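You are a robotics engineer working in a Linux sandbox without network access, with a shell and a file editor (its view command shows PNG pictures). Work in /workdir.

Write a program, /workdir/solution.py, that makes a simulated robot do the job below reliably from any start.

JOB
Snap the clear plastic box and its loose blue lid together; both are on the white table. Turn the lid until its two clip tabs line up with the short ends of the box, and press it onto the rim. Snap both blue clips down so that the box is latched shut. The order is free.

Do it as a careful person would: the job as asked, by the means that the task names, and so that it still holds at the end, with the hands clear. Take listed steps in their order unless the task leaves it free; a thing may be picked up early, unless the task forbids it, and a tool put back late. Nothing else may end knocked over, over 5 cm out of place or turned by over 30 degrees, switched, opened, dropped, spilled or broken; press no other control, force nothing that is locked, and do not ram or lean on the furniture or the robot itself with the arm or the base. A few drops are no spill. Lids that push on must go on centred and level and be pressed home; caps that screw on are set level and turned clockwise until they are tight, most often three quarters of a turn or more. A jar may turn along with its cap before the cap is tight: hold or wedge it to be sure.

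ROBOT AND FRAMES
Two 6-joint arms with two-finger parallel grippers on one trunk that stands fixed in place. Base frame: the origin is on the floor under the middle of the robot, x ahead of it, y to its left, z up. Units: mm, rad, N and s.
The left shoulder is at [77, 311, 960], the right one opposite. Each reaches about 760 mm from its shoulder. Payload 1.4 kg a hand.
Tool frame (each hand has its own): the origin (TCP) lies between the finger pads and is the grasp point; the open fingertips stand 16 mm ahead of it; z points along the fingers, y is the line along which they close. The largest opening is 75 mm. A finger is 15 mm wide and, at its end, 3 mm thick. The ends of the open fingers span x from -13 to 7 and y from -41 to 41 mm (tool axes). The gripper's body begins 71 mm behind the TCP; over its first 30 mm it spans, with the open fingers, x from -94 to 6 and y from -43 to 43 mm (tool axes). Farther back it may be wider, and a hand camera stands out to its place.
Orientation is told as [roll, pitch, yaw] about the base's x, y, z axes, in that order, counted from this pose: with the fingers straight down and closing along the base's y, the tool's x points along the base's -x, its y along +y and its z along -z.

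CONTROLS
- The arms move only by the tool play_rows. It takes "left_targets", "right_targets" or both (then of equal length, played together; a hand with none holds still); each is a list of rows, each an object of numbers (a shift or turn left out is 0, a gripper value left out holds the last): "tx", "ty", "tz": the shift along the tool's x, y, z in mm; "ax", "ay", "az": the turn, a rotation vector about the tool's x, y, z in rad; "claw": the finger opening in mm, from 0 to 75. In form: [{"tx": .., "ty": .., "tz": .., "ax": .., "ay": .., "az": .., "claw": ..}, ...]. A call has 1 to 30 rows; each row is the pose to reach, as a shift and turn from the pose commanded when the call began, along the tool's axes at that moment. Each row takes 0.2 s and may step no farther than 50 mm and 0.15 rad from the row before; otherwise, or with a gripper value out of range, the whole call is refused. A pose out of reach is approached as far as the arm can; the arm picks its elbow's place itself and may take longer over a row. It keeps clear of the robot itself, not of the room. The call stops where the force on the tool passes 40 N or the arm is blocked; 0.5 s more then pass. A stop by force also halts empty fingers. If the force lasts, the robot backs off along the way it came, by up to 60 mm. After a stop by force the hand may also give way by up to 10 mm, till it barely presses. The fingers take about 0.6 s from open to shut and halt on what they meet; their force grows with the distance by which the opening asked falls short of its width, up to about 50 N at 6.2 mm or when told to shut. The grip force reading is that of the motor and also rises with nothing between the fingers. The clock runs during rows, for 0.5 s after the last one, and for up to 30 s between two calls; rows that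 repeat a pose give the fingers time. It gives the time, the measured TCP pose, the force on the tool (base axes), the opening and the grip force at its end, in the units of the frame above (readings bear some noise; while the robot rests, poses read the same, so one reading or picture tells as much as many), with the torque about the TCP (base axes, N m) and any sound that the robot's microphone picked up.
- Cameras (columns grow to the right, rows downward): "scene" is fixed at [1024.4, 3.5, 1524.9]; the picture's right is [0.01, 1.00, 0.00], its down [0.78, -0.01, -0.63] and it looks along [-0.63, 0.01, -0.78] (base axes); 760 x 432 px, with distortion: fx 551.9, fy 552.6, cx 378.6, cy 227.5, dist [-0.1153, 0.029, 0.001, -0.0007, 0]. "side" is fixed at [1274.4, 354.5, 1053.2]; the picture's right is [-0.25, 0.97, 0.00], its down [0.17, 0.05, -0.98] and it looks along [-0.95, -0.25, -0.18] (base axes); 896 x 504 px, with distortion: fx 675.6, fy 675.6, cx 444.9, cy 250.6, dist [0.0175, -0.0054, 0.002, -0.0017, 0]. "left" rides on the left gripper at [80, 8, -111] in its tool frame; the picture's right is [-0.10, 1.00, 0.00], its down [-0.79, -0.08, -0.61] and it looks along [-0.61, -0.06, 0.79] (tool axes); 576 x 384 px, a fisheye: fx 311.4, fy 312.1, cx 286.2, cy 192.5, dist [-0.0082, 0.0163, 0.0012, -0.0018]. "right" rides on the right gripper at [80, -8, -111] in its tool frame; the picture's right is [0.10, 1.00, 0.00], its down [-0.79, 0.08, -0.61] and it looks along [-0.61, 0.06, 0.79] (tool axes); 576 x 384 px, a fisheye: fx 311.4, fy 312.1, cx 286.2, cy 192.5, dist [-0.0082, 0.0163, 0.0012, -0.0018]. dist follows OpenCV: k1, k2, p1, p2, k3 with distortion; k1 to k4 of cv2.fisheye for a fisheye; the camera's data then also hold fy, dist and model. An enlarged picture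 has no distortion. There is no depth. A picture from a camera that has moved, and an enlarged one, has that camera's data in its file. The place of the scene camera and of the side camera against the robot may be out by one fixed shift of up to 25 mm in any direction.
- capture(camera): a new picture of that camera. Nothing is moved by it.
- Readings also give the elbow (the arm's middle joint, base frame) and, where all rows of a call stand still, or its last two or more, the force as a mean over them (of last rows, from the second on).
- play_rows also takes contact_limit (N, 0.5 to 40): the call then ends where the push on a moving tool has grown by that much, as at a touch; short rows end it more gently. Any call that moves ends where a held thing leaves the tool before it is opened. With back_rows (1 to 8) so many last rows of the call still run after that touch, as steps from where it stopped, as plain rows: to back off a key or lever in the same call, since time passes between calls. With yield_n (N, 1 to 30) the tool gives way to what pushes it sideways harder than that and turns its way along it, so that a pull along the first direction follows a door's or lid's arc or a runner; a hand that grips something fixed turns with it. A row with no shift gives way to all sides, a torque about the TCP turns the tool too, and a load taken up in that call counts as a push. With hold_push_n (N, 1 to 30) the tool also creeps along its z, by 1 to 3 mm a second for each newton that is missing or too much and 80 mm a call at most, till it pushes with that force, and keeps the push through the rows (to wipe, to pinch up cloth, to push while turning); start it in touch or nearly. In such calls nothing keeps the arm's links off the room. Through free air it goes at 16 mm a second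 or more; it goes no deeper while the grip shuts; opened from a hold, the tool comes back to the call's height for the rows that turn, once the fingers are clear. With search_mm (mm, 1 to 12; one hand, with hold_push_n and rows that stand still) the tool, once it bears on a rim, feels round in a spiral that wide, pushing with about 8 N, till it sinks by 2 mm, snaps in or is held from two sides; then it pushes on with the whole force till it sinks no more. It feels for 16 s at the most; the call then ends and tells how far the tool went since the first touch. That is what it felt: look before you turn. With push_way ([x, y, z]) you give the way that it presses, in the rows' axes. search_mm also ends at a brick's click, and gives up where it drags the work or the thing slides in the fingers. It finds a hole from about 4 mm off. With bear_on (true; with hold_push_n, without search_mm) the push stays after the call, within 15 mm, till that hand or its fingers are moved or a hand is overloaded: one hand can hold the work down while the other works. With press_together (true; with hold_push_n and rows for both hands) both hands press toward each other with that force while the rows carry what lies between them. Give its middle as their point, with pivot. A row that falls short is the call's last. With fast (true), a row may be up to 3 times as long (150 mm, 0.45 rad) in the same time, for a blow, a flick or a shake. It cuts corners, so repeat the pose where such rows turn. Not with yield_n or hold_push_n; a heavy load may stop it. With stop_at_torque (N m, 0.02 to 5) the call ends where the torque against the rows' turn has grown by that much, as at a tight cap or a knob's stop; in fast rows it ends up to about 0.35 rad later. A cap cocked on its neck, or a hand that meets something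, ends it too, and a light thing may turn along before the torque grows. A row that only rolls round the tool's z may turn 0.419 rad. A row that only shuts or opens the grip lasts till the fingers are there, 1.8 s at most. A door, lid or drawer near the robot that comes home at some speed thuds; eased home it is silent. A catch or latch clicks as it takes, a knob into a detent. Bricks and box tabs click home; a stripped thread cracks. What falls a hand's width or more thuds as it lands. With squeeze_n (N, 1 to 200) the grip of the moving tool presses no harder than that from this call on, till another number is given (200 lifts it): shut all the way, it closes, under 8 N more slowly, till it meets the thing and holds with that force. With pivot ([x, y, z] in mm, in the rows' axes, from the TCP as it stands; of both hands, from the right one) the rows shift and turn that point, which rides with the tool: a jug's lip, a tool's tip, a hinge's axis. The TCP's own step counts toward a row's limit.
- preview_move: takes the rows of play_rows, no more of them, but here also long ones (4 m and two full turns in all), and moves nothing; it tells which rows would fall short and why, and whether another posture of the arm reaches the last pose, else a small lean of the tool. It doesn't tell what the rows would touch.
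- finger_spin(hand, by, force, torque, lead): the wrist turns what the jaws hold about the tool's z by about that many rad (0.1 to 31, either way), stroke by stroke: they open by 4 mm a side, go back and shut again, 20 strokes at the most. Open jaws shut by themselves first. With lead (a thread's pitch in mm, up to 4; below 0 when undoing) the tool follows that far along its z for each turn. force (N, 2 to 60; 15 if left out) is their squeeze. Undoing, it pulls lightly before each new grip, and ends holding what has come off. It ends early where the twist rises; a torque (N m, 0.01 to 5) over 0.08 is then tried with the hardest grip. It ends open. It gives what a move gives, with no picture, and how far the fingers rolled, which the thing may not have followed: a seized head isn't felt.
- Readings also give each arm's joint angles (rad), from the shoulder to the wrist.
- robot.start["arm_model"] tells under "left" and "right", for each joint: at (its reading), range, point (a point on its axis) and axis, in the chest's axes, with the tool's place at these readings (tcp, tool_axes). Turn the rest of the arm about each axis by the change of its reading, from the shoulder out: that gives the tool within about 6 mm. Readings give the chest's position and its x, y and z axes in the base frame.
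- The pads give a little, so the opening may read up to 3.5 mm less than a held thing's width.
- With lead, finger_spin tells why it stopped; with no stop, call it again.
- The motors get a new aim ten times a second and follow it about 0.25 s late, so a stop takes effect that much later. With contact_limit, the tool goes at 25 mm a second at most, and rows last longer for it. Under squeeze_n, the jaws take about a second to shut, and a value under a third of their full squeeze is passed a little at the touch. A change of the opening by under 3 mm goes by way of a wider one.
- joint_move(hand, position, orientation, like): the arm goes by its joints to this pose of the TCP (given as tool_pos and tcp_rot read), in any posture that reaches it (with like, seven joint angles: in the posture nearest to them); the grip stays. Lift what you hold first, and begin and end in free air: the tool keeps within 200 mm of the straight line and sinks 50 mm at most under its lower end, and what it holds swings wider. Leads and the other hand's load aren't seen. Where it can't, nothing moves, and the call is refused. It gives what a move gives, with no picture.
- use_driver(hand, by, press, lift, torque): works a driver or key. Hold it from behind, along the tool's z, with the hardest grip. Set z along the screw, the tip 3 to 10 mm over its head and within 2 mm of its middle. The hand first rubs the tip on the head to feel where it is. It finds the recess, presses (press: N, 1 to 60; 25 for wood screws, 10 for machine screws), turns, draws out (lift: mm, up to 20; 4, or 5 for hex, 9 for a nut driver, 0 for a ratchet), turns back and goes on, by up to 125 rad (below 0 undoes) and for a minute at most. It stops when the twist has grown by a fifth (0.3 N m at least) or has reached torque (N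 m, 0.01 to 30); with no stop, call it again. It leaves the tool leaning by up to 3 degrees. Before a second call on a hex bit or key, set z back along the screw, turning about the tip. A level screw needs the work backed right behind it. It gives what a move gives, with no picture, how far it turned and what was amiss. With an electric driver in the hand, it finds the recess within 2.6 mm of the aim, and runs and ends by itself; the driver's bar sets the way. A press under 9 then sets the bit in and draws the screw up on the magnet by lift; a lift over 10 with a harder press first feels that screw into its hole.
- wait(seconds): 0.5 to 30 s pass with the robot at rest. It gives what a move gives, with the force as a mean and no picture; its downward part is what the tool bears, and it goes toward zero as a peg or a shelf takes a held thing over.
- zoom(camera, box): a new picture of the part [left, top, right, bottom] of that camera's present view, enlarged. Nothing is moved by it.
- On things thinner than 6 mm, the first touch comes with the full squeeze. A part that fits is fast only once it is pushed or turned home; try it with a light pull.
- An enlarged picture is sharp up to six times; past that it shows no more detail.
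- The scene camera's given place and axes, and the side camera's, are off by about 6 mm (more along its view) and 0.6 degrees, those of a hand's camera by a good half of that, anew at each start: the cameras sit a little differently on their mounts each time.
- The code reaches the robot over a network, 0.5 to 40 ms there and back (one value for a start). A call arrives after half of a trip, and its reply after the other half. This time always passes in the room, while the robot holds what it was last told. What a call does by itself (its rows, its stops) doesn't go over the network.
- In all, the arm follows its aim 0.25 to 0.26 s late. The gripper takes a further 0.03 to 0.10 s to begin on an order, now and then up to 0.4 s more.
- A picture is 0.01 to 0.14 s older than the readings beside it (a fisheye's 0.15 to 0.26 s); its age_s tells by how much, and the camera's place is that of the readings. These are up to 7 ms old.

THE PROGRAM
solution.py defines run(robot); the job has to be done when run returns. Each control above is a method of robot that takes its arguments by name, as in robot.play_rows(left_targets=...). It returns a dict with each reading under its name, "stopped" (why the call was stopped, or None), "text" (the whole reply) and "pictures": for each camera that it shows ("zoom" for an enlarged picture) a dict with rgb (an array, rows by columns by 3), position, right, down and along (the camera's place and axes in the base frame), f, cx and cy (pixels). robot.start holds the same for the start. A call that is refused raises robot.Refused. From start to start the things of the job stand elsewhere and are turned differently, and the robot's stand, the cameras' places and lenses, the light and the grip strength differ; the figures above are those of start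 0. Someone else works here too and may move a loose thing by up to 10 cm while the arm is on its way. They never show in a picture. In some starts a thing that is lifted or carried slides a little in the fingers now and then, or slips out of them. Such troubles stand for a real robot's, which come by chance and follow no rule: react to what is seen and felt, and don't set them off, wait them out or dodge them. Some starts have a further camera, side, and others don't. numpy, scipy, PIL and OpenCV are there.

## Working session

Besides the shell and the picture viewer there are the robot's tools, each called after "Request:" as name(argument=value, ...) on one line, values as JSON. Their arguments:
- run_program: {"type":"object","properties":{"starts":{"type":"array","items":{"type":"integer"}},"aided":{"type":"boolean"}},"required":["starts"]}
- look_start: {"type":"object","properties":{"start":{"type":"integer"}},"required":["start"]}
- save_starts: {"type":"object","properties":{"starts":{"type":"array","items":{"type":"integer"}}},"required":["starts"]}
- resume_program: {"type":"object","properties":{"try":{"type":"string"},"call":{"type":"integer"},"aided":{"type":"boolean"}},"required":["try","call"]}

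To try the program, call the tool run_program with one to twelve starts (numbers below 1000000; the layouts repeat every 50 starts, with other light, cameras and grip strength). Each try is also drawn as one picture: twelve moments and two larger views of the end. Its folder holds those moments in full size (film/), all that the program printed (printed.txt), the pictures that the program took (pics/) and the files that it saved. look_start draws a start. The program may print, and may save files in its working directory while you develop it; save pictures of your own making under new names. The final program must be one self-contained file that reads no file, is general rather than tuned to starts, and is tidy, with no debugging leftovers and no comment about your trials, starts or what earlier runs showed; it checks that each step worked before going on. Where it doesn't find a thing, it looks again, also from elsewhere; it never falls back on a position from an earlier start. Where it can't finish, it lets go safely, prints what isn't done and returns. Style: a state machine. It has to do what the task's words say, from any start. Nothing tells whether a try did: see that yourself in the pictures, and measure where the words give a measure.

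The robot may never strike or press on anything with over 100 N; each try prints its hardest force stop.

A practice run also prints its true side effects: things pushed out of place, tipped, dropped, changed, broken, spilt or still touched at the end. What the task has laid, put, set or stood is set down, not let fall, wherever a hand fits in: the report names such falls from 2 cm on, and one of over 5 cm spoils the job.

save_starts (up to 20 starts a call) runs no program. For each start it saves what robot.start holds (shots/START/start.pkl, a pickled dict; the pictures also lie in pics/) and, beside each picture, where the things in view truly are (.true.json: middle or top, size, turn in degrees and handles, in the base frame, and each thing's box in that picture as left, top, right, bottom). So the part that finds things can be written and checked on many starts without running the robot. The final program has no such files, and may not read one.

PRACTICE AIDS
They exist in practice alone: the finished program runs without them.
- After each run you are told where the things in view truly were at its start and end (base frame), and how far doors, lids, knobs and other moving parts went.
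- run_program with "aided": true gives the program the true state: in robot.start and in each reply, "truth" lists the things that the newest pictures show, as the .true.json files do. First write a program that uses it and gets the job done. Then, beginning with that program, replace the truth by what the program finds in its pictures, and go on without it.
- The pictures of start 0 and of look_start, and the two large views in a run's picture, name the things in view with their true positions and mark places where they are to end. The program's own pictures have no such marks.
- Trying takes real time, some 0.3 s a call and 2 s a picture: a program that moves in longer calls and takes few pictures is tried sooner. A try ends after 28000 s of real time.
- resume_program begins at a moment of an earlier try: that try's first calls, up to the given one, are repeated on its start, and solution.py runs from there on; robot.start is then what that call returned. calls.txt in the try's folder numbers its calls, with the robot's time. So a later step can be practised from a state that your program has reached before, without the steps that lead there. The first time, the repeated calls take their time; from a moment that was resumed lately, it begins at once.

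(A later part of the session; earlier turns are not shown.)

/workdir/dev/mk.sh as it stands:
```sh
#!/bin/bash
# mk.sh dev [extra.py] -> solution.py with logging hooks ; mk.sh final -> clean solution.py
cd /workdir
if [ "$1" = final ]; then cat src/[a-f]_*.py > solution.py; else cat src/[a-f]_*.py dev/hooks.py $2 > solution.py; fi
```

```bash
cd /workdir && cat src/f_job.py; cat dev/hooks.py
```

```text
# ---------------------------------------------------------------- the job

class Job:
    """The state machine. Each state is a method that does one step and gives the next state."""

    LIMITS = {"survey": 50, "search": 8, "shift": 16, "pick_lid": 12, "set_lid": 14,
              "press_lid": 5, "snap_clips": 5, "recover": 16}

    def __init__(self, robot):
        self.robot = robot
        self.hands = Hands(robot)
        self.arms = self.hands.arms
        self.world = World(self.arms)
        self.eyes = Eyes(robot, self.hands, self.world)
        self.visits = collections.Counter()
        self.move = None
        self.pressed = False

    def run(self):
        state = self.begin
        while state:
            name = state.__name__
            self.visits[name] += 1
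            if self.visits[name] > self.LIMITS.get(name, 1):
                state = self.give_up
                continue
            try:
                state = state()
            except (Blocked, self.robot.Refused) as trouble:
                print(f"{name} was cut short: {trouble}")
                state = None if name == "give_up" else self.recover

    @property
    def lid(self):
        return self.world.pose("lid")

    @property
    def box(self):
        return self.world.pose("box")

    # ---- states

    def begin(self):
        self.eyes.look()
        for arm in self.arms:
            self.hands.swing(arm, watching(arm, WORK_PLACE.p))
        return self.survey

    def survey(self):
        """Looks at both things and chooses the next step."""
        if len(self.eyes.look()) < 2:
            return self.search
        if not is_seated(self.lid):
            self.pressed = False
            self.move = plan_next(self.arms, self.lid, self.box)
            if self.move and self.move.goal.p[2] > TABLE_Z + 1:
                return self.pick_lid
        elif self.clips_are_shut():
            return self.finish
        elif reaches_clips(self.arms, self.lid) and plan_press(self.arms, self.lid):
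            return self.snap_clips if self.pressed else self.press_lid
        else:
            self.move = plan_shift(self.arms, "lid", self.lid, stages(self.lid, level(WORK_PLACE, SEAT_HEIGHT)), None)
        return self.shift if self.move else self.search

    def search(self):
        """Takes the hands to other lookouts, which also clears the fixed cameras' view."""
        targets = ((500, 100), (500, -50)), ((500, 300), (500, -200)), ((650, 150), (650, -100)), ((380, 150), (380, -50))
        for arm, (x, y) in zip(self.arms, targets[self.visits["search"] % len(targets)]):
            self.hands.follow({arm: [watching(arm, np.array([x, y, TABLE_Z]))]})
        if self.visits["search"] > 1:
            self.eyes.shapes["lid"] = ANY_LID
        return self.survey

    def shift(self):
        """Moves the lid out of the way, or the box to where both hands reach its ends."""
        if self.take_hold():
            self.carry_toward(self.move.goal)
            self.put_down(self.move.name, self.move.goal.p[2] - TABLE_Z)
        return self.survey

    def pick_lid(self):
        """Picks the lid up and turns it, over the box, until its clips face the box's short ends."""
        if not self.take_hold():
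            return self.survey
        self.carry_toward(level(nearest_turn(self.box, self.move.goal), SEAT_HEIGHT))
        return self.set_lid

    def set_lid(self):
        """Hooks the lid's long edge over the box's and draws it tight, which lines the two up, and lowers the rest."""
        arm, before = self.world.holders["lid"], self.box

        def tool(offset, depth, tilt):
            return self.holding_at("lid", hooking(nearest_turn(self.box, self.lid), offset, depth, tilt))

        if effort(arm, [tool(10, -12, HOOK_TILT), tool(-11, 11.5, 0)]) == np.inf:
            return self.recover
        self.hands.glide({arm: tool(10, -12, HOOK_TILT)}, step=14)
        if len(self.eyes.look()) < 2:
            return self.recover
        if not is_near(self.box, before, (12, 12, 8)):
            return self.set_lid
        self.hands.sounds.clear()
        for offset, depth in ((10, -4), (10, 7), (2, 7), (-6, 7)):
            self.hands.glide({arm: tool(offset, depth, HOOK_TILT)}, step=3)
            self.hands.settle(arm, tool(offset, depth, HOOK_TILT), 3, (1.5 if offset > 0 else 3, 1.5))
        for offset, depth, tilt in ((-8, 8, 10), (-10, 9, 4), (-11, 11.5, 0)):
            self.hands.glide({arm: tool(offset, depth, tilt)}, step=3)
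        self.world.loosen("lid", SHIFTED / 2)
        self.world.place("box", level(self.lid), ON_TABLE / [10, 10, 1, 1, 1, 20])
        if "lid" in self.eyes.look() and is_seated(self.lid, slack=1.8) and is_near(self.box, self.lid, (8, 8, 5)):
            self.release("lid", self.lid, SHIFTED)
            return self.survey
        self.hands.glide({arm: arm.true_pose().moved(UP * 25)}, step=6)
        return self.set_lid

    def press_lid(self):
        """Presses on the lid's middle with the shut fingers until it is home."""
        arm, tool = plan_press(self.arms, self.lid)
        middle = self.lid.p
        if self.hover({arm: tool.moved(UP * HOVER)}, 0.0, "lid"):
            tool = tool.moved(self.lid.p - middle)
            self.hands.glide({arm: tool.moved(UP * 12)}, step=8)
            self.hands.settle(arm, tool.moved(UP * 12), 3, (1.5, 4))
            self.hands.glide({arm: tool}, step=4)
            for force in (7.0, 14.0, 20.0):
                self.hands.glide({arm: tool}, forces={arm: -force * UP})
                if "snap" in self.hands.sounds and force > 10:
                    break
            self.pressed = True
            self.hands.glide({arm: tool})
            self.withdraw(arm)
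            self.world.loosen("lid", NUDGED)
        return self.survey

    def snap_clips(self):
        """Folds both clips down at once, so that each hand's push holds the box against the other's."""
        def tips(out, up):
            return at_clips(self.arms, self.lid, out, up)

        if self.hover(tips(97, 55), 0.0, "lid"):
            for arm, tool in tips(96, 45).items():
                self.hands.settle(arm, tool)
            self.eyes.shapes["lid"] = ANY_LID
            self.hands.glide(tips(96, 10), step=5)
            self.hands.glide(tips(93, 4), step=3)
            inward = {arm: 8 * unit((self.lid.p - tool.p) * [1, 1, 0]) for arm, tool in tips(88, 3).items()}
            self.hands.glide(tips(87, 3), step=1.5, forces=inward)
            self.hands.glide(tips(92, 4), step=2)
            self.hands.glide(tips(110, 10), step=6)
            self.world.loosen("lid", NUDGED)
            for arm in self.arms:
                self.withdraw(arm)
        return self.survey

    def recover(self):
        """Puts down what is held and takes the hands back to their lookouts."""
        self.let_go()
        return self.survey

    def finish(self):
        print("Done: the lid is on the box and both clips are shut.")

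    def give_up(self):
        on = "lid" in self.world.anchors and is_seated(self.lid)
        print("Not done:", "the clips aren't both shut." if on else "the lid isn't on the box, and the clips aren't shut.")
        self.let_go()

    # ---- steps that the states share

    def clips_are_shut(self):
        """Goes by the pictures, and by the clicks for a clip that none of them shows."""
        heard = self.hands.sounds.count("click") >= 2
        return all(heard if shut is None else shut for shut in self.eyes.shut_clips())

    def hover(self, tools, opening, name):
        """Takes the hands to the tool poses and looks again; withdraws them unless the things have stayed put."""
        before = self.lid, self.box
        for arm, tool in tools.items():
            above = tool.moved(UP * max(20, TABLE_Z + 140 - tool.p[2]))
            self.hands.follow({arm: [arm.reachable(above)]}, opening, 70)
            self.hands.glide({arm: tool}, opening)
        if name in self.eyes.look() and all(is_near(now, then, (20, 20, 8)) for now, then in zip((self.lid, self.box), before)):
            return True
        for arm in tools:
            self.withdraw(arm)
        return False

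    def withdraw(self, arm, way=UP):
        """Lifts the empty hand clear and takes it back to its lookout."""
        lookout, tool = watching(arm, WORK_PLACE.p), arm.true_pose(arm.aim)
        if np.linalg.norm(arm.true_pose(lookout).p - tool.p) > 60:
            self.hands.follow({arm: arm.line(tool.moved(way * 25), 3)})
            self.hands.follow({arm: [arm.reachable(tool.moved(UP * max(50, TABLE_Z + 150 - tool.p[2])))]})
        self.hands.follow({arm: [lookout]}, 75.0, 70)

    def take_hold(self):
        """Pinches the thing of the planned move and lifts it a little; gives whether it is held."""
        name, arm, start, _, grip, tipping = self.move
        out = (start @ tipping).R[:, 2]
        if not self.hover({arm: (start @ tipping @ grip).moved(HOVER * out)}, OPENING[name], name):
            return False
        pose = nearest_turn(self.world.pose(name), start)
        tool = pose @ tipping @ grip
        self.hands.glide({arm: tool.moved(30 * out)}, step=8)
        self.hands.settle(arm, tool.moved(30 * out), 3, (1.5, 4))
        self.hands.glide({arm: tool}, step=5)
        if name == "lid" and is_on_table(pose):
            self.hands.glide({arm: tool.moved(-UP)}, forces={arm: -2.5 * UP})
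        elif name == "lid":
            self.hands.settle(arm, tool, 4, (2.0, 1.0))
        self.hands.grip(arm, 0.0, squeeze_n=SQUEEZE[name])
        self.world.place(name, pose @ tipping, SHIFTED + tipping.tilt / 3 * np.array([0, 0, 0, 1, 1, 0]), holder=arm)
        if not WIDTHS[name][0] < arm.opening < WIDTHS[name][1]:
            self.release(name, pose, ON_TABLE if is_on_table(pose) else 3 * SHIFTED, out)
            return False
        if not is_seated(pose):
            self.hands.glide({arm: arm.true_pose().moved(UP * LIFT[name])}, step=6)
        if name not in self.eyes.look():
            raise Blocked(f"the {name} isn't seen in the hand")
        return True

    def holding_at(self, name, pose):
        """The tool's pose at which the held thing has that pose."""
        return pose @ self.world.pose(name).inv() @ self.world.holders[name].true_pose()

    def way_to(self, name, goal):
        """The tool's poses that take the held thing to just over the goal."""
        pose = self.world.pose(name)
        other = None if is_seated(pose, slack=2.0) else self.world.pose(OTHER[name])
        return [self.holding_at(name, step) for step in route(name, pose, goal, other)[2:-1]]

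    def carry_toward(self, goal, name=None):
        name = name or self.move.name
        arm = self.world.holders[name]
        for tool in self.way_to(name, goal):
            self.hands.glide({arm: tool}, step=14)
            if arm.opening < WIDTHS[name][0]:
                raise Blocked(f"the {name} slipped out of the fingers")

    def put_down(self, name, height):
        """Lowers the held thing to that height over the table and lets go of it."""
        arm, place = self.world.holders[name], level(self.world.pose(name), height)
        self.hands.glide({arm: self.holding_at(name, place.moved(-UP))}, step=6, forces={arm: -1.5 * UP})
        self.release(name, place, 3 * SHIFTED if height > 1 else ON_TABLE / [5, 5, 1, 1, 1, 8])

    def put_away(self, name):
        """Puts the held thing down on the nearest free place; a lid stays on the box if it fits or there is none."""
        pose, other = self.world.pose(name), self.world.pose(OTHER[name])
        over_box = name == "lid" and gap_between(name, pose, other) == 0
        if over_box and is_seated(pose, slack=2.0):
            return self.put_down(name, SEAT_HEIGHT)
        for place in free_places(name, pose, other):
            if effort(self.world.holders[name], self.way_to(name, place) + [self.holding_at(name, place)]) < np.inf:
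                self.carry_toward(place, name)
                return self.put_down(name, 0.0)
        return self.put_down(name, RIM_HEIGHT if over_box else 0.0)

    def release(self, name, pose, sigma, way=UP):
        arm = self.world.holders[name]
        self.hands.relax(arm)
        self.hands.grip(arm, OPENING[name] - 6)
        self.world.place(name, pose, sigma)
        self.withdraw(arm, way)

    def let_go(self):
        for name, arm in list(self.world.holders.items()):
            if arm:
                self.hands.pause()
                if arm.opening > WIDTHS[name][0]:
                    self.put_away(name)
                else:
                    self.world.place(name, level(self.world.pose(name)), ON_TABLE)
        for arm in self.arms:
            self.withdraw(arm)
            self.hands.swing(arm, arm.aim)


def run(robot):
    Job(robot).run()

# ======== dev hooks
import pickle,time as _time
np.set_printoptions(precision=1,suppress=True,linewidth=200)
def log(*a):
    with open('log.txt','a') as f: print(*a,file=f)
TRUTH={}; NOW=[0,0]
class Spy:
    def __init__(s,r): s.r=r; s.start=r.start; s.Refused=r.Refused
    def __getattr__(s,n):
        f=getattr(s.r,n)
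        def g(**k):
            r=f(**k); NOW[1]+=1
            if 'time' in r: NOW[0]=r['time']
            if n in('zoom','capture'):
                for t in r.get('truth',[]): TRUTH[t['name']]=t
            ex=[l for l in r['text'].split('\n') if not l.startswith(('left_','right_','time','chest')) and 'joints allow' not in l]
            ex=[l for l in ex if not l.startswith('stops so far')]
            if ex and n not in('zoom','capture'): log('   TEXT',NOW,ex)
            return r
        return g
def desc(p): return f'{p.p} y{p.yaw/DEG:.1f} t{p.tilt/DEG:.1f}'
def truth_line():
    return ' | '.join(f"{t['name'][:6]} {t['centre'][:2]} y{t['yaw']} t{t['tilt']} {t['foot_top_z']}" if 'yaw' in t else f"{t['name'][:1]} {t['now']}" for t in sorted(TRUTH.values(),key=lambda t:t['name']) if 'lid' in t['name'])
_look,_sight,_absorb=Eyes.look,Eyes.sight,World.absorb
NOTE=[]
REC=[]; PICS={}; _find=find
def find(shape,view,expected,spread,radius=0.,*a,**k):
    g=_find(shape,view,expected,spread,radius,*a,**k)
    if not hasattr(view,'key'):
        view.key=len(PICS); PICS[view.key]=(view.camera,{**view.data,'rgb':cv2.imencode('.png',view.data['rgb'])[1].tobytes()})
    P=lambda p:(p.R,p.p)
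    REC.append(dict(now=tuple(NOW),pic=view.key,shape='box' if not shape.blue else 'lid' if shape is OPEN_LID else 'any',cam=P(view.pose),expected=P(expected),spread=spread,radius=radius,pose=P(g.pose),support=g.support,purity=g.purity,truth=dict(TRUTH),est={n:P(JOB[0].world.pose(n)) for n in JOB[0].world.anchors}))
    return g
JOB=[]
def sight(s,name,view,doubt=0.,radius=0.):
    g=_sight(s,name,view,doubt,radius); NOTE.append(f"{name[0]}{'*' if radius else '+' if doubt else ''}:{view.camera[:2]} {g.support:.2f}/{g.purity:.2f}"); return g
def absorb(s,name,view,g):
    ok=_absorb(s,name,view,g); NOTE.append(f"[{s.misfit:.0f}{'' if ok else '!'}]"); return ok
def look(s,*names):
    NOTE.clear(); TRUTH.clear(); t=_time.process_time(); seen=_look(s,*names)
    log(f'  look {NOW} {sorted(seen)} {_time.process_time()-t:.1f}s',' '.join(NOTE))
    log('     est',' | '.join(n+' '+desc(s.world.pose(n)) for n in('lid','box') if n in s.world.anchors))
    if TRUTH: log('     TRUE',truth_line())
    return seen
Eyes.look,Eyes.sight,World.absorb=look,sight,absorb
def traced(cls,name,after=None):
    f=getattr(cls,name)
    def g(s,*a,**k):
        if after is None: log(name.upper(),NOW)
        r=f(s,*a,**k)
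        if after: after(s,r,*a,**k)
        return r
    g.__name__=name; setattr(cls,name,g)
for n in list(Job.LIMITS)+['finish','give_up']: traced(Job,n)
traced(Hands,'grip',lambda s,r,arm,o,**k: log(f'  grip {arm.name} {o} -> {arm.opening} tip {arm.true_pose()@(UP*15)} F {arm.force}'))
traced(Eyes,'shut_clips',lambda s,r: log('  clips',r))
_take=Job.take_hold
def take_hold(s):
    m=s.move; t=m.start@m.tipping@m.grip
    log('  move',m.name,m.arm.name,'->',desc(m.goal),'tip',m.grip@(UP*15),'z',t.R[:,2]*10,f'tipping {m.tipping.tilt/DEG:.0f}')
    return _take(s)
Job.take_hold=take_hold
def run(robot):
    job=Job(Spy(robot)); JOB.append(job)
    try: job.run()
    finally:
        pickle.dump((REC,PICS),open('rec.pkl','wb'))
        for a in job.hands.arms: log('errors',a.name,a.errors[:6]/DEG,a.errors[6:12],a.errors[12:]/DEG)
        print(' '.join(f'{k[:4]}{v}' for k,v in job.visits.items() if k not in('begin','finish')))
```

```bash
cd /workdir && dev/mk.sh dev && cat dev/last.sh && ls runs | tail -12
```

```text
#!/bin/bash
ls -d /workdir/runs/*/ | sort | tail -${1:-1}
021_start2
022_start2
023_start2
024_start2
025_start0
025_start11
025_start2
025_start3
026_start0
026_start11
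026_start2
026_start5
```

Request:
run_program(starts=[0,1,4], aided=true)

```text
start 0: the program ran to its end; ended at 284 s after 161 calls; force stops 0; side effects: none; picture: runs/027_start0/film.png
truly, at the start (base frame, mm): lidded box middle [637.0, 162.0, 780.0], turned 178.0 degrees; right lid clip middle [570.0, -144.0, 775.0], turned to 98.6 degrees (shut 0.0, open 100.0); left lid clip middle [570.0, 43.0, 775.0], turned to 98.6 degrees (shut 0.0, open 100.0); lid middle [570.0, -50.0, 758.0], turned -90.0 degrees
truly, at the end (base frame, mm): lidded box middle [469.0, 27.0, 780.0], turned 91.0 degrees; right lid clip middle [471.0, -58.0, 804.0], turned to -0.0 degrees (shut 0.0, open 100.0); left lid clip middle [469.0, 112.0, 804.0], turned to -0.0 degrees (shut 0.0, open 100.0); lid middle [470.0, 27.0, 809.0], turned -89.0 degrees
truly, parts that move: right lid clip turns from 0 (shut) to 100 (open) degrees: 98.6 at the start, -0 to 98.6 on the way, -0 at the end; left lid clip turns from 0 (shut) to 100 (open) degrees: 98.6 at the start, -0 to 98.6 on the way, -0 at the end
Done: the lid is on the box and both clips are shut.
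surv5 shif1 pick1 set_1 pres1 snap1

start 1: the program ran to its end; ended at 329 s after 193 calls; force stops 0; side effects: none; picture: runs/027_start1/film.png
truly, at the start (base frame, mm): lidded box middle [483.0, 98.0, 780.0], turned 118.0 degrees; right lid clip middle [520.0, -194.0, 775.0], turned to 98.6 degrees (shut 0.0, open 100.0); left lid clip middle [520.0, -7.0, 775.0], turned to 98.6 degrees (shut 0.0, open 100.0); lid middle [520.0, -100.0, 758.0], turned -90.0 degrees
truly, at the end (base frame, mm): lidded box middle [469.0, 27.0, 780.0], turned 91.0 degrees; right lid clip middle [470.0, -58.0, 804.0], turned to -0.0 degrees (shut 0.0, open 100.0); left lid clip middle [468.0, 112.0, 804.0], turned to -0.0 degrees (shut 0.0, open 100.0); lid middle [469.0, 27.0, 809.0], turned -89.0 degrees
truly, parts that move: right lid clip turns from 0 (shut) to 100 (open) degrees: 98.6 at the start, -0 to 98.6 on the way, -0 at the end; left lid clip turns from 0 (shut) to 100 (open) degrees: 98.6 at the start, -0 to 98.6 on the way, -0 at the end
Done: the lid is on the box and both clips are shut.
surv6 shif2 pick1 set_1 pres1 snap1

start 4: the program ran to its end; ended at 326 s after 182 calls; force stops 0; side effects: none; picture: runs/027_start4/film.png
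truly, at the start (base frame, mm): lidded box middle [591.0, 259.0, 780.0], turned 98.0 degrees; right lid clip middle [520.0, -144.0, 775.0], turned to 98.6 degrees (shut 0.0, open 100.0); left lid clip middle [520.0, 43.0, 775.0], turned to 98.6 degrees (shut 0.0, open 100.0); lid middle [520.0, -50.0, 758.0], turned -90.0 degrees
truly, at the end (base frame, mm): lidded box middle [462.0, 41.0, 780.0], turned 90.0 degrees; right lid clip middle [463.0, -44.0, 804.0], turned to -0.0 degrees (shut 0.0, open 100.0); left lid clip middle [463.0, 127.0, 804.0], turned to -0.0 degrees (shut 0.0, open 100.0); lid middle [463.0, 41.0, 809.0], turned -90.0 degrees
truly, parts that move: right lid clip turns from 0 (shut) to 100 (open) degrees: 98.6 at the start, -0 to 98.6 on the way, -0 at the end; left lid clip turns from 0 (shut) to 100 (open) degrees: 98.6 at the start, 0 to 98.6 on the way, -0 at the end
Done: the lid is on the box and both clips are shut.
surv6 shif2 pick1 set_1 pres1 snap1
```

```bash
cd /workdir && cat runs/027_start1/log.txt | cut -c1-260
```

```text
  look [1.2, 5] ['box', 'lid'] 18.9s l*:sc 1.11/0.99 [1] l:si 0.97/0.97 [0] l:ri 0.66/0.88 [3] l:le 0.41/0.62 l+:le 0.46/0.67 b*:sc 1.04/0.99 [1] b:si 0.86/0.91 [1] b:ri 1.01/1.00 [2] b:le 0.66/0.76 b+:le 0.82/0.99 [2]
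     est lid [520.3 -95.7 749.9] y-89.8 t0.0 | box [482.6 102.4 750.1] y-62.1 t0.0
     TRUE l 98.6 | lid [520.0, -100.0] y-90.0 t0 [750.0, 767.0] | lidded [483.0, 98.0] y118.0 t0 [750.0, 811.0] | r 98.6
SURVEY [22.6, 7]
  look [23.6, 12] ['box', 'lid'] 4.1s l:sc 1.06/1.00 [2] l:si 0.94/0.98 [1] l:ri 1.01/0.97 [2] l:le 0.90/0.93 [4] b:sc 1.01/1.00 [1] b:si 0.94/1.00 [3] b:ri 0.95/0.97 [1] b:le 0.89/0.99 [1]
     est lid [517.8 -97.2 749.9] y-89.9 t0.0 | box [480.4 101.1 750.1] y-62.2 t0.1
     TRUE l 98.6 | lid [520.0, -100.0] y-90.0 t0 [750.0, 767.0] | lidded [483.0, 98.0] y118.0 t0 [750.0, 811.0] | r 98.6
SHIFT [23.6, 12]
  move lid right -> [ 575. -105.  750.] y-90.0 t0.0 tip [ -0.  -43.3  12.5] z [ -0.  -0. -10.] tipping 0
  look [41.6, 20] ['box', 'lid'] 4.3s l:sc 1.01/1.00 [1] l:si 0.95/0.98 [1] l:ri 0.69/1.00 [1] l:le 0.88/0.95 [0] b:sc 1.01/1.00 [0] b:si 0.94/1.00 [2] b:ri 0.00/0.00 b+:ri 0.00/0.00 b:le 0.89/1.00 [1]
     est lid [517.7 -97.4 749.9] y-89.9 t0.0 | box [480.3 100.8 750.1] y-62.2 t0.1
     TRUE l 98.6 | lid [520.0, -100.0] y-90.0 t0 [750.0, 767.0] | lidded [483.0, 98.0] y118.0 t0 [750.0, 811.0] | r 98.6
  grip right 0.0 -> 10.5 tip [475.  -97.6 764.4] F [-2.2 -0.9  4.4]
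  look [53.1, 30] ['box', 'lid'] 8.2s l:sc 0.92/0.97 [0] l:si 0.57/0.82 l+:si 0.57/0.83 [0] l:ri 0.50/0.98 [12] l:le 0.56/0.78 l+:le 0.58/0.82 [17] b:sc 1.01/0.99 [0] b:si 0.94/1.00 [2] b:ri 0.00/0.00 b+:ri 0.03/0.69 b:le 0.89/0.99 [1]
     est lid [515.3 -98.5 753.7] y-89.7 t1.0 | box [480.6 100.6 750.1] y-62.1 t0.1
     TRUE l 98.3 | lid [517.0, -101.0] y-90.0 t1 [753.0, 772.0] | lidded [483.0, 98.0] y118.0 t0 [750.0, 811.0] | r 98.4
  grip right 26.0 -> 25.8 tip [ 531.3 -105.3  764.3] F [0.1 1.3 1.3]
SURVEY [83.2, 39]
  look [84.3, 44] ['box', 'lid'] 4.0s l:sc 1.06/0.98 [0] l:si 0.86/0.99 [1] l:ri 0.98/0.98 [0] l:le 0.79/0.87 [2] b:sc 0.98/0.97 [0] b:si 0.96/0.99 [1] b:ri 1.01/0.98 [1] b:le 0.81/0.99 [1]
     est lid [ 575.6 -105.3  750. ] y-89.8 t0.0 | box [480.4 100.6 750.1] y-62.1 t0.1
     TRUE l 98.2 | lid [577.0, -108.0] y-90.0 t0 [750.0, 767.0] | lidded [483.0, 98.0] y118.0 t0 [750.0, 811.0] | r 98.2
SHIFT [84.3, 44]
  move box left -> [455.  25. 750.] y-90.0 t0.0 tip [ -0. -41.  42.] z [ 1.1  0.6 -9.9] tipping 0
  look [101.1, 52] ['box', 'lid'] 3.2s l:sc 1.06/0.98 [0] l:si 0.86/0.98 [1] l:ri 0.97/0.98 [1] l:le 0.24/1.00 [3] b:sc 0.91/0.93 [0] b:si 0.95/0.98 [2] b:ri 0.89/0.95 [1] b:le 0.70/0.99 [1]
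     est lid [ 574.8 -104.9  749.9] y-89.7 t0.1 | box [479.6 101.  750.1] y-62.1 t0.1
     TRUE l 98.2 | lid [577.0, -108.0] y-90.0 t0 [750.0, 767.0] | lidded [483.0, 98.0] y118.0 t0 [750.0, 811.0] | r 98.2
  grip left 0.0 -> 6.7 tip [441.5  83.7 790.3] F [ 2.8 -1.9  1.9]
  look [115.0, 64] ['box', 'lid'] 4.0s l:sc 1.06/0.98 [0] l:si 0.86/0.98 [0] l:ri 0.97/0.98 [1] l:le 0.24/1.00 [4] b:sc 0.90/1.00 [1] b:si 0.88/0.97 [1] b:ri 0.81/0.95 [2] b:le 0.65/0.98 [1]
     est lid [ 574.8 -104.4  749.9] y-89.7 t0.1 | box [471.3 100.6 752.9] y-61.8 t0.5
     TRUE l 98.2 | lid [577.0, -108.0] y-90.0 t0 [750.0, 767.0] | lidded [475.0, 97.0] y118.0 t1 [752.0, 814.0] | r 98.2
  grip left 30.0 -> 29.9 tip [416.1  30.4 790.4] F [0.1 0.5 0.4]
SURVEY [137.5, 73]
  look [138.5, 78] ['box', 'lid'] 4.0s l:sc 1.05/0.98 [0] l:si 0.85/0.97 [1] l:ri 0.98/0.97 [1] l:le 0.60/0.89 [1] b:sc 1.01/0.99 [0] b:si 1.02/1.00 [2] b:ri 1.00/0.99 [1] b:le 0.73/1.00 [1]
     est lid [ 574.6 -104.6  749.9] y-89.8 t0.1 | box [453.9  28.7 750.1] y-89.7 t0.1
     TRUE l 98.2 | lid [577.0, -108.0] y-90.0 t0 [750.0, 767.0] | lidded [457.0, 25.0] y90.0 t0 [750.0, 811.0] | r 98.2
PICK_LID [138.5, 78]
  move lid right -> [453.9  28.7 800.5] y-89.7 t0.0 tip [ -0.  -43.3  12.5] z [-0.   4.4 -9. ] tipping 0
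  look [155.2, 86] ['box', 'lid'] 3.5s l:sc 1.00/0.99 [0] l:si 0.86/0.97 [1] l:ri 0.55/0.99 [2] l:le 0.61/0.94 [1] b:sc 1.01/0.99 [0] b:si 0.78/1.00 [1] b:ri 0.62/0.88 [1] b:le 0.73/0.99 [1]
     est lid [ 574.7 -104.7  749.9] y-89.7 t0.1 | box [453.9  28.5 750.1] y-89.7 t0.1
     TRUE l 98.2 | lid [577.0, -108.0] y-90.0 t0 [750.0, 767.0] | lidded [457.0, 25.0] y90.0 t0 [750.0, 811.0] | r 98.2
  grip right 0.0 -> 10.9 tip [ 532.7 -105.3  765.8] F [0.8 0.7 5.8]
  look [165.9, 96] ['box', 'lid'] 4.6s l:sc 0.93/0.97 [0] l:si 0.59/0.95 [0] l:ri 0.53/0.92 [4] l:le 0.50/0.98 [1] b:sc 1.01/0.99 [0] b:si 0.71/1.00 [1] b:ri 0.50/0.94 [1] b:le 0.72/0.98 [1]
     est lid [ 571.9 -106.3  753.4] y-89.9 t1.2 | box [453.8  28.5 750.1] y-89.7 t0.1
     TRUE l 98.2 | lid [575.0, -109.0] y-90.0 t1 [752.0, 772.0] | lidded [457.0, 25.0] y90.0 t0 [750.0, 811.0] | r 98.2
SET_LID [183.6, 100]
  look [185.4, 106] ['box', 'lid'] 7.2s l:sc 0.98/0.99 [2] l:si 0.61/0.53 l+:si 0.63/0.54 l:ri 0.55/0.94 [2] l:le 0.71/0.89 [2] b:sc 0.62/0.99 [0] b:si 0.97/0.95 [1] b:ri 0.01/0.67 b+:ri 0.01/0.67 b:le 0.65/0.99 [1]
     est lid [438.7  25.1 832.2] y-89.6 t19.1 | box [453.7  28.5 750.2] y-89.7 t0.1
     TRUE l 98.0 | lid [439.0, 22.0] y-90.0 t19 [816.0, 865.0] | lidded [457.0, 25.0] y90.0 t0 [750.0, 811.0] | r 98.0
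  look [211.7, 125] ['box', 'lid'] 13.1s l:sc 1.02/0.99 [1] l:si 1.06/0.99 [2] l:ri 0.57/0.92 [3] l:le 0.89/1.00 [1] b:sc 0.22/0.64 b+:sc 0.28/0.80 b:si 0.41/0.79 b+:si 0.41/0.79 [1] b:ri 0.04/0.22 b+:ri 0.07/0.30 b:le 0.47/0.92 [8]
     est lid [463.3  29.8 800.4] y-89.4 t0.1 | box [463.3  29.2 749.6] y-89.6 t0.1
     TRUE l 97.8 | lid [467.0, 27.0] y-89.0 t0 [800.0, 817.0] | lidded [466.0, 27.0] y91.0 t0 [750.0, 811.0] | r 97.8
   TEXT [227.1, 127] ['heard: snap']
  grip right 26.0 -> 25.8 tip [421.2  28.5 817.6] F [0.  0.3 0.8]
SURVEY [237.1, 131]
  look [238.1, 136] ['box', 'lid'] 2.6s l:sc 1.07/0.98 [0] l:si 1.09/0.99 [1] l:ri 1.03/0.94 [1] l:le 1.06/0.97 [1]
     est lid [463.2  29.8 800.2] y-89.4 t0.1 | box [463.2  29.8 750. ] y-89.4 t0.0
     TRUE l 97.7 | lid [467.0, 27.0] y-89.0 t0 [800.0, 817.0] | lidded [466.0, 27.0] y91.0 t0 [750.0, 811.0] | r 97.7
  clips [False, False]
PRESS_LID [238.1, 136]
  look [251.4, 144] ['box', 'lid'] 2.2s l:sc 0.99/0.99 [0] l:si 1.09/0.99 [1] l:ri 1.03/0.94 [0] l:le 0.84/0.96 [3]
     est lid [463.2  29.8 800.2] y-89.4 t0.1 | box [463.2  29.8 750. ] y-89.4 t0.0
     TRUE l 97.7 | lid [467.0, 27.0] y-89.0 t0 [800.0, 817.0] | lidded [466.0, 27.0] y91.0 t0 [750.0, 811.0] | r 97.7
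SURVEY [271.3, 154]
  look [272.3, 159] ['box', 'lid'] 2.5s l:sc 1.07/0.99 [0] l:si 1.09/0.99 [1] l:ri 1.03/0.95 [0] l:le 1.03/0.95 [1]
     est lid [463.1  29.9 800.2] y-89.4 t0.1 | box [463.1  29.9 750. ] y-89.4 t0.0
     TRUE l 97.7 | lid [467.0, 27.0] y-89.0 t0 [800.0, 817.0] | lidded [466.0, 27.0] y91.0 t0 [750.0, 811.0] | r 97.7
  clips [False, False]
SNAP_CLIPS [272.3, 159]
  look [292.1, 169] ['box', 'lid'] 2.4s l:sc 1.00/0.99 [0] l:si 1.09/0.99 [1] l:ri 1.04/0.96 [1] l:le 1.09/1.00 [1]
     est lid [463.1  29.9 800.2] y-89.4 t0.1 | box [463.1  29.9 750. ] y-89.4 t0.0
     TRUE l 97.7 | lid [467.0, 27.0] y-89.0 t0 [800.0, 817.0] | lidded [466.0, 27.0] y91.0 t0 [750.0, 811.0] | r 97.7
   TEXT [306.3, 179] ['heard: click, click']
SURVEY [327.9, 188]
  look [328.9, 193] ['box', 'lid'] 1.6s l:sc 0.64/0.99 [0] l:si 0.58/0.99 [0] l:ri 0.55/1.00 [1] l:le 0.58/1.00 [0]
     est lid [465.6  30.2 800.2] y-89.2 t0.1 | box [465.6  30.2 750. ] y-89.2 t0.0
     TRUE l -0.0 | lid [469.0, 27.0] y-89.0 t0 [800.0, 817.0] | lidded [469.0, 27.0] y91.0 t0 [750.0, 811.0] | r -0.0
  clips [True, True]
FINISH [328.9, 193]
errors left [-1.   0.3  0.7 -0.2 -1.7  0.8] [-4.3  2.3 -2.3  4.4  0.6 -2. ] [-0.2 -0.2 -0. ]
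errors right [-0.2  0.3  0.1  0.8 -0.3  4.8] [-3.2  1.4 -0.1  1.5  0.5 -2.8] [-0.2 -0.5  0.1]
```

View /workdir/runs/027_start1/film.png

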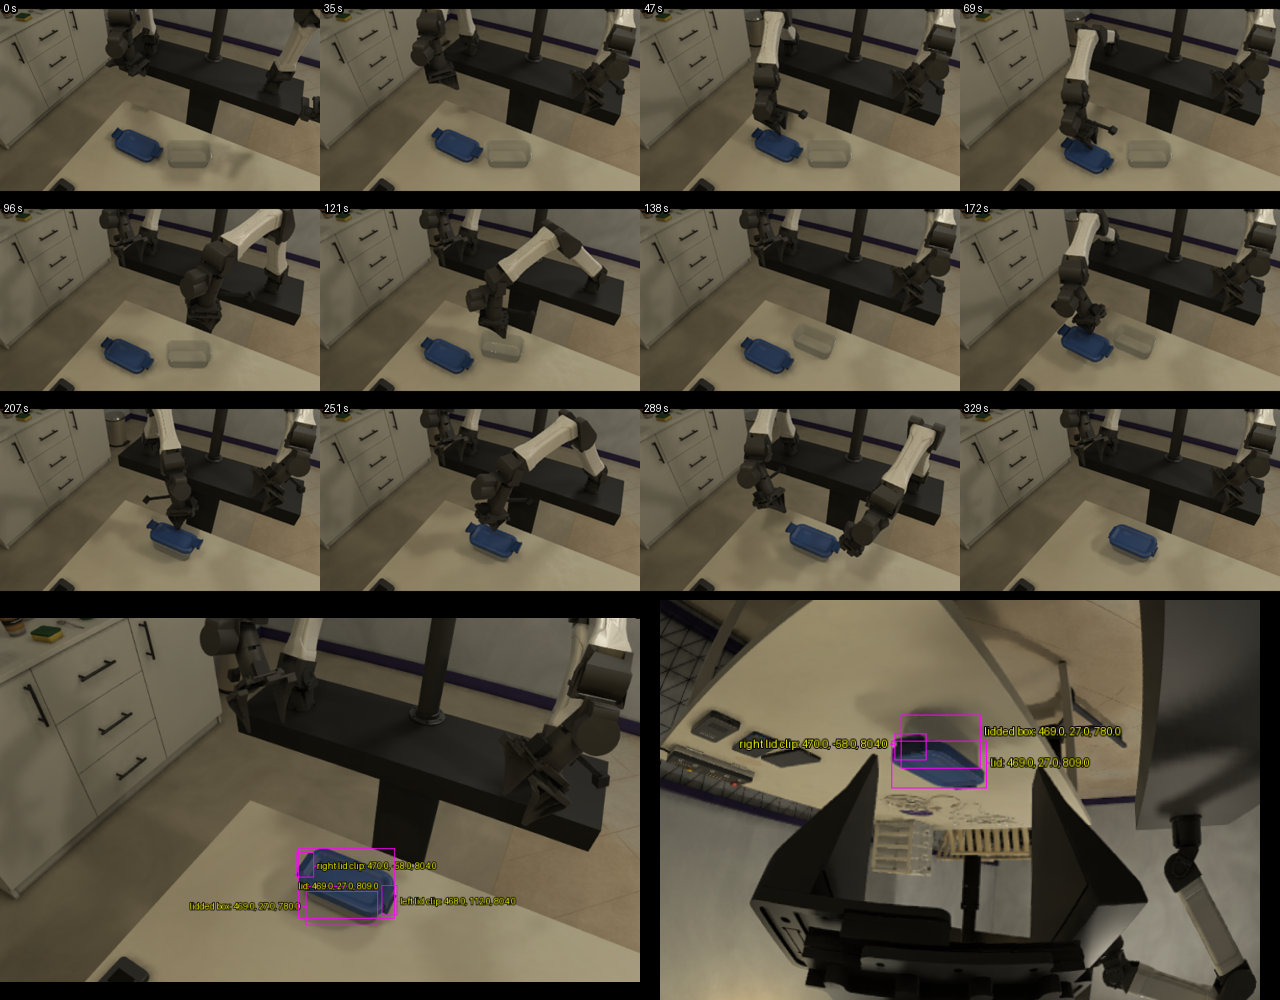

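Request:
run_program(starts=[5,6,7,8,9,10,11,12,13,14,15,16], aided=true)

```text
start 5: the program ran to its end; ended at 355 s after 209 calls; force stops 0; side effects: none; picture: runs/028_start5/film.png
truly, at the start (base frame, mm): lidded box middle [447.0, 258.0, 780.0], turned -131.0 degrees; right lid clip middle [470.0, -144.0, 775.0], turned to 98.6 degrees (shut 0.0, open 100.0); left lid clip middle [470.0, 43.0, 775.0], turned to 98.6 degrees (shut 0.0, open 100.0); lid middle [470.0, -50.0, 758.0], turned -90.0 degrees
truly, at the end (base frame, mm): lidded box middle [457.0, 36.0, 780.0], turned -90.0 degrees; right lid clip middle [457.0, -49.0, 804.0], turned to -0.0 degrees (shut 0.0, open 100.0); left lid clip middle [458.0, 121.0, 804.0], turned to -0.0 degrees (shut 0.0, open 100.0); lid middle [458.0, 36.0, 809.0], turned -90.0 degrees
truly, parts that move: right lid clip turns from 0 (shut) to 100 (open) degrees: 98.6 at the start, -0 to 98.6 on the way, -0 at the end; left lid clip turns from 0 (shut) to 100 (open) degrees: 98.6 at the start, -0 to 98.6 on the way, -0 at the end
Done: the lid is on the box and both clips are shut.
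surv7 shif3 pick1 set_1 pres1 snap1

start 6: the program ran to its end; ended at 334 s after 189 calls; force stops 0; side effects: none; picture: runs/028_start6/film.png
truly, at the start (base frame, mm): lidded box middle [420.0, 174.0, 780.0], turned 49.0 degrees; right lid clip middle [520.0, -194.0, 775.0], turned to 98.6 degrees (shut 0.0, open 100.0); left lid clip middle [520.0, -7.0, 775.0], turned to 98.6 degrees (shut 0.0, open 100.0); lid middle [520.0, -100.0, 758.0], turned -90.0 degrees
truly, at the end (base frame, mm): lidded box middle [464.0, 23.0, 780.0], turned 91.0 degrees; right lid clip middle [467.0, -62.0, 804.0], turned to -0.0 degrees (shut 0.0, open 100.0); left lid clip middle [463.0, 108.0, 804.0], turned to -0.0 degrees (shut 0.0, open 100.0); lid middle [465.0, 23.0, 809.0], turned -89.0 degrees
truly, parts that move: right lid clip turns from 0 (shut) to 100 (open) degrees: 98.6 at the start, -0 to 98.6 on the way, -0 at the end; left lid clip turns from 0 (shut) to 100 (open) degrees: 98.6 at the start, -0 to 98.6 on the way, -0 at the end
Done: the lid is on the box and both clips are shut.
surv6 shif2 pick1 set_1 pres1 snap1

start 7: the program ran to its end; ended at 316 s after 182 calls; force stops 0; side effects: none; picture: runs/028_start7/film.png
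truly, at the start (base frame, mm): lidded box middle [454.0, 277.0, 780.0], turned -68.0 degrees; right lid clip middle [520.0, -94.0, 775.0], turned to 98.6 degrees (shut 0.0, open 100.0); left lid clip middle [520.0, 93.0, 775.0], turned to 98.6 degrees (shut 0.0, open 100.0); lid middle [520.0, 0.0, 758.0], turned -90.0 degrees
truly, at the end (base frame, mm): lidded box middle [457.0, 26.0, 780.0], turned -89.0 degrees; right lid clip middle [459.0, -59.0, 804.0], turned to -0.0 degrees (shut 0.0, open 100.0); left lid clip middle [456.0, 111.0, 804.0], turned to -0.0 degrees (shut 0.0, open 100.0); lid middle [458.0, 26.0, 809.0], turned -89.0 degrees
truly, parts that move: right lid clip turns from 0 (shut) to 100 (open) degrees: 98.6 at the start, -0 to 98.6 on the way, -0 at the end; left lid clip turns from 0 (shut) to 100 (open) degrees: 98.6 at the start, -0 to 98.6 on the way, -0 at the end
Done: the lid is on the box and both clips are shut.
surv6 shif2 pick1 set_1 pres1 snap1

start 8: the program ran to its end; ended at 330 s after 188 calls; force stops 0; side effects: none; picture: runs/028_start8/film.png
truly, at the start (base frame, mm): lidded box middle [514.0, 243.0, 780.0], turned 38.0 degrees; right lid clip middle [520.0, -194.0, 775.0], turned to 98.6 degrees (shut 0.0, open 100.0); left lid clip middle [520.0, -7.0, 775.0], turned to 98.6 degrees (shut 0.0, open 100.0); lid middle [520.0, -100.0, 758.0], turned -90.0 degrees
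truly, at the end (base frame, mm): lidded box middle [467.0, 28.0, 780.0], turned 92.0 degrees; right lid clip middle [471.0, -57.0, 804.0], turned to -0.0 degrees (shut 0.0, open 100.0); left lid clip middle [464.0, 113.0, 804.0], turned to -0.0 degrees (shut 0.0, open 100.0); lid middle [467.0, 28.0, 809.0], turned -88.0 degrees
truly, parts that move: right lid clip turns from 0 (shut) to 100 (open) degrees: 98.6 at the start, -0 to 98.6 on the way, -0 at the end; left lid clip turns from 0 (shut) to 100 (open) degrees: 98.6 at the start, -0 to 98.6 on the way, -0 at the end
Done: the lid is on the box and both clips are shut.
surv6 shif2 pick1 set_1 pres1 snap1

start 9: the program ran to its end; ended at 339 s after 187 calls; force stops 0; side effects: none; picture: runs/028_start9/film.png
truly, at the start (base frame, mm): lidded box middle [592.0, 255.0, 780.0], turned 27.0 degrees; right lid clip middle [570.0, -94.0, 775.0], turned to 98.6 degrees (shut 0.0, open 100.0); left lid clip middle [570.0, 93.0, 775.0], turned to 98.6 degrees (shut 0.0, open 100.0); lid middle [570.0, 0.0, 758.0], turned -90.0 degrees
truly, at the end (base frame, mm): lidded box middle [459.0, 30.0, 780.0], turned 90.0 degrees; right lid clip middle [460.0, -55.0, 804.0], turned to -0.0 degrees (shut 0.0, open 100.0); left lid clip middle [459.0, 115.0, 804.0], turned to -0.0 degrees (shut 0.0, open 100.0); lid middle [459.0, 30.0, 809.0], turned -90.0 degrees
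truly, parts that move: right lid clip turns from 0 (shut) to 100 (open) degrees: 98.6 at the start, -0 to 98.6 on the way, -0 at the end; left lid clip turns from 0 (shut) to 100 (open) degrees: 98.6 at the start, -0 to 98.6 on the way, -0 at the end
Done: the lid is on the box and both clips are shut.
surv6 shif2 pick1 set_1 pres1 snap1

start 10: the program ran to its end; ended at 371 s after 210 calls; force stops 0; side effects: none; picture: runs/028_start10/film.png
truly, at the start (base frame, mm): lidded box middle [591.0, 156.0, 780.0], turned -26.0 degrees; right lid clip middle [520.0, -144.0, 775.0], turned to 98.6 degrees (shut 0.0, open 100.0); left lid clip middle [520.0, 43.0, 775.0], turned to 98.6 degrees (shut 0.0, open 100.0); lid middle [520.0, -50.0, 758.0], turned -90.0 degrees
truly, at the end (base frame, mm): lidded box middle [466.0, 39.0, 780.0], turned -88.0 degrees; right lid clip middle [470.0, -46.0, 804.0], turned to -0.0 degrees (shut 0.0, open 100.0); left lid clip middle [464.0, 124.0, 804.0], turned to -0.0 degrees (shut 0.0, open 100.0); lid middle [467.0, 39.0, 809.0], turned -88.0 degrees
truly, parts that move: right lid clip turns from 0 (shut) to 100 (open) degrees: 98.6 at the start, -0 to 98.6 on the way, -0 at the end; left lid clip turns from 0 (shut) to 100 (open) degrees: 98.6 at the start, -0 to 98.6 on the way, -0 at the end
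Done: the lid is on the box and both clips are shut.
surv7 shif3 pick1 set_1 pres1 snap1

start 11: the program ran to its end; ended at 333 s after 183 calls; force stops 0; side effects: none; picture: runs/028_start11/film.png
truly, at the start (base frame, mm): lidded box middle [431.0, 227.0, 780.0], turned 19.0 degrees; right lid clip middle [470.0, -144.0, 775.0], turned to 98.6 degrees (shut 0.0, open 100.0); left lid clip middle [470.0, 44.0, 775.0], turned to 98.6 degrees (shut 0.0, open 100.0); lid middle [470.0, -50.0, 758.0], turned -90.0 degrees
truly, at the end (base frame, mm): lidded box middle [466.0, 40.0, 780.0], turned -90.0 degrees; right lid clip middle [468.0, -45.0, 804.0], turned to -0.0 degrees (shut 0.0, open 100.0); left lid clip middle [466.0, 125.0, 804.0], turned to -0.0 degrees (shut 0.0, open 100.0); lid middle [467.0, 40.0, 809.0], turned -90.0 degrees
truly, parts that move: right lid clip turns from 0 (shut) to 100 (open) degrees: 98.6 at the start, -0 to 98.6 on the way, -0 at the end; left lid clip turns from 0 (shut) to 100 (open) degrees: 98.6 at the start, -0 to 98.6 on the way, -0 at the end
Done: the lid is on the box and both clips are shut.
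surv6 shif2 pick1 set_1 pres1 snap1

start 12: the program ran to its end; ended at 365 s after 176 calls; force stops 0; side effects: none; picture: runs/028_start12/film.png
truly, at the start (base frame, mm): lidded box middle [568.0, 170.0, 780.0], turned 156.0 degrees; right lid clip middle [570.0, -144.0, 775.0], turned to 98.6 degrees (shut 0.0, open 100.0); left lid clip middle [570.0, 44.0, 775.0], turned to 98.6 degrees (shut 0.0, open 100.0); lid middle [570.0, -50.0, 758.0], turned -90.0 degrees
truly, at the end (base frame, mm): lidded box middle [450.0, 33.0, 780.0], turned 91.0 degrees; right lid clip middle [493.0, -116.0, 800.0], turned to 95.8 degrees (shut 0.0, open 100.0); left lid clip middle [579.0, 50.0, 800.0], turned to 97.2 degrees (shut 0.0, open 100.0); lid middle [527.0, -28.0, 788.0], turned -117.0 degrees
truly, parts that move: right lid clip turns from 0 (shut) to 100 (open) degrees: 98.6 at the start, 95.8 to 98.6 on the way, 95.8 at the end; left lid clip turns from 0 (shut) to 100 (open) degrees: 98.6 at the start, 97.2 to 98.6 on the way, 97.2 at the end
pick_lid was cut short: stopped in row 17 (right hand): the held thing left the tool; the commanded pose is now the measured one
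search was cut short: a pose was out of reach
search was cut short: a pose was out of reach
search was cut short: a pose was out of reach
search was cut short: a pose was out of reach
Not done: the lid isn't on the box, and the clips aren't shut.
surv12 shif2 pick1 reco5 sear9 give1

start 13: the program ran to its end; ended at 314 s after 182 calls; force stops 0; side effects: none; picture: runs/028_start13/film.png
truly, at the start (base frame, mm): lidded box middle [405.0, 221.0, 780.0], turned 147.0 degrees; right lid clip middle [520.0, -144.0, 775.0], turned to 98.6 degrees (shut 0.0, open 100.0); left lid clip middle [520.0, 43.0, 775.0], turned to 98.6 degrees (shut 0.0, open 100.0); lid middle [520.0, -50.0, 758.0], turned -90.0 degrees
truly, at the end (base frame, mm): lidded box middle [461.0, 27.0, 780.0], turned 90.0 degrees; right lid clip middle [462.0, -58.0, 804.0], turned to -0.0 degrees (shut 0.0, open 100.0); left lid clip middle [461.0, 113.0, 804.0], turned to -0.0 degrees (shut 0.0, open 100.0); lid middle [462.0, 27.0, 809.0], turned -90.0 degrees
truly, parts that move: right lid clip turns from 0 (shut) to 100 (open) degrees: 98.6 at the start, -0 to 98.6 on the way, -0 at the end; left lid clip turns from 0 (shut) to 100 (open) degrees: 98.6 at the start, -0 to 98.6 on the way, -0 at the end
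Done: the lid is on the box and both clips are shut.
surv6 shif2 pick1 set_1 pres1 snap1

start 14: the program ran to its end; ended at 435 s after 221 calls; force stops 0; side effects: none; picture: runs/028_start14/film.png
truly, at the start (base frame, mm): lidded box middle [535.0, 308.0, 780.0], turned 76.0 degrees; right lid clip middle [470.0, -94.0, 775.0], turned to 98.6 degrees (shut 0.0, open 100.0); left lid clip middle [470.0, 93.0, 775.0], turned to 98.6 degrees (shut 0.0, open 100.0); lid middle [470.0, 0.0, 758.0], turned -90.0 degrees
truly, at the end (base frame, mm): lidded box middle [463.0, 36.0, 780.0], turned 91.0 degrees; right lid clip middle [464.0, -49.0, 804.0], turned to -0.0 degrees (shut 0.0, open 100.0); left lid clip middle [463.0, 121.0, 804.0], turned to -0.0 degrees (shut 0.0, open 100.0); lid middle [463.0, 36.0, 809.0], turned -89.0 degrees
truly, parts that move: right lid clip turns from 0 (shut) to 100 (open) degrees: 98.6 at the start, -0 to 98.6 on the way, -0 at the end; left lid clip turns from 0 (shut) to 100 (open) degrees: 98.6 at the start, -0 to 98.6 on the way, -0 at the end
pick_lid was cut short: the lid slipped out of the fingers
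recover was cut short: stopped in row 1 (right hand): the held thing left the tool; the commanded pose is now the measured one
Done: the lid is on the box and both clips are shut.
surv7 shif2 pick2 reco2 set_1 pres1 snap1

start 15: the program ran to its end; ended at 298 s after 171 calls; force stops 0; side effects: none; picture: runs/028_start15/film.png
truly, at the start (base frame, mm): lidded box middle [431.0, 205.0, 780.0], turned 62.0 degrees; right lid clip middle [570.0, -144.0, 775.0], turned to 98.6 degrees (shut 0.0, open 100.0); left lid clip middle [570.0, 44.0, 775.0], turned to 98.6 degrees (shut 0.0, open 100.0); lid middle [570.0, -50.0, 758.0], turned -90.0 degrees
truly, at the end (base frame, mm): lidded box middle [464.0, 27.0, 780.0], turned 91.0 degrees; right lid clip middle [466.0, -58.0, 804.0], turned to -0.0 degrees (shut 0.0, open 100.0); left lid clip middle [462.0, 112.0, 804.0], turned to -0.0 degrees (shut 0.0, open 100.0); lid middle [464.0, 27.0, 809.0], turned -89.0 degrees
truly, parts that move: right lid clip turns from 0 (shut) to 100 (open) degrees: 98.6 at the start, -0 to 98.6 on the way, -0 at the end; left lid clip turns from 0 (shut) to 100 (open) degrees: 98.6 at the start, -0 to 98.6 on the way, -0 at the end
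Done: the lid is on the box and both clips are shut.
surv6 shif2 pick1 set_1 pres1 snap1

start 16: the program ran to its end; ended at 400 s after 228 calls; force stops 0; side effects: none; picture: runs/028_start16/film.png
truly, at the start (base frame, mm): lidded box middle [560.0, 88.0, 780.0], turned 44.0 degrees; right lid clip middle [520.0, -194.0, 775.0], turned to 98.6 degrees (shut 0.0, open 100.0); left lid clip middle [520.0, -7.0, 775.0], turned to 98.6 degrees (shut 0.0, open 100.0); lid middle [520.0, -100.0, 758.0], turned -90.0 degrees
truly, at the end (base frame, mm): lidded box middle [464.0, 34.0, 780.0], turned 91.0 degrees; right lid clip middle [465.0, -52.0, 804.0], turned to -0.0 degrees (shut 0.0, open 100.0); left lid clip middle [463.0, 119.0, 804.0], turned to -0.0 degrees (shut 0.0, open 100.0); lid middle [464.0, 34.0, 809.0], turned -89.0 degrees
truly, parts that move: right lid clip turns from 0 (shut) to 100 (open) degrees: 98.6 at the start, -0 to 98.6 on the way, -0 at the end; left lid clip turns from 0 (shut) to 100 (open) degrees: 98.6 at the start, -0 to 98.6 on the way, -0 at the end
Done: the lid is on the box and both clips are shut.
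surv7 shif3 pick1 set_1 pres1 snap1
```

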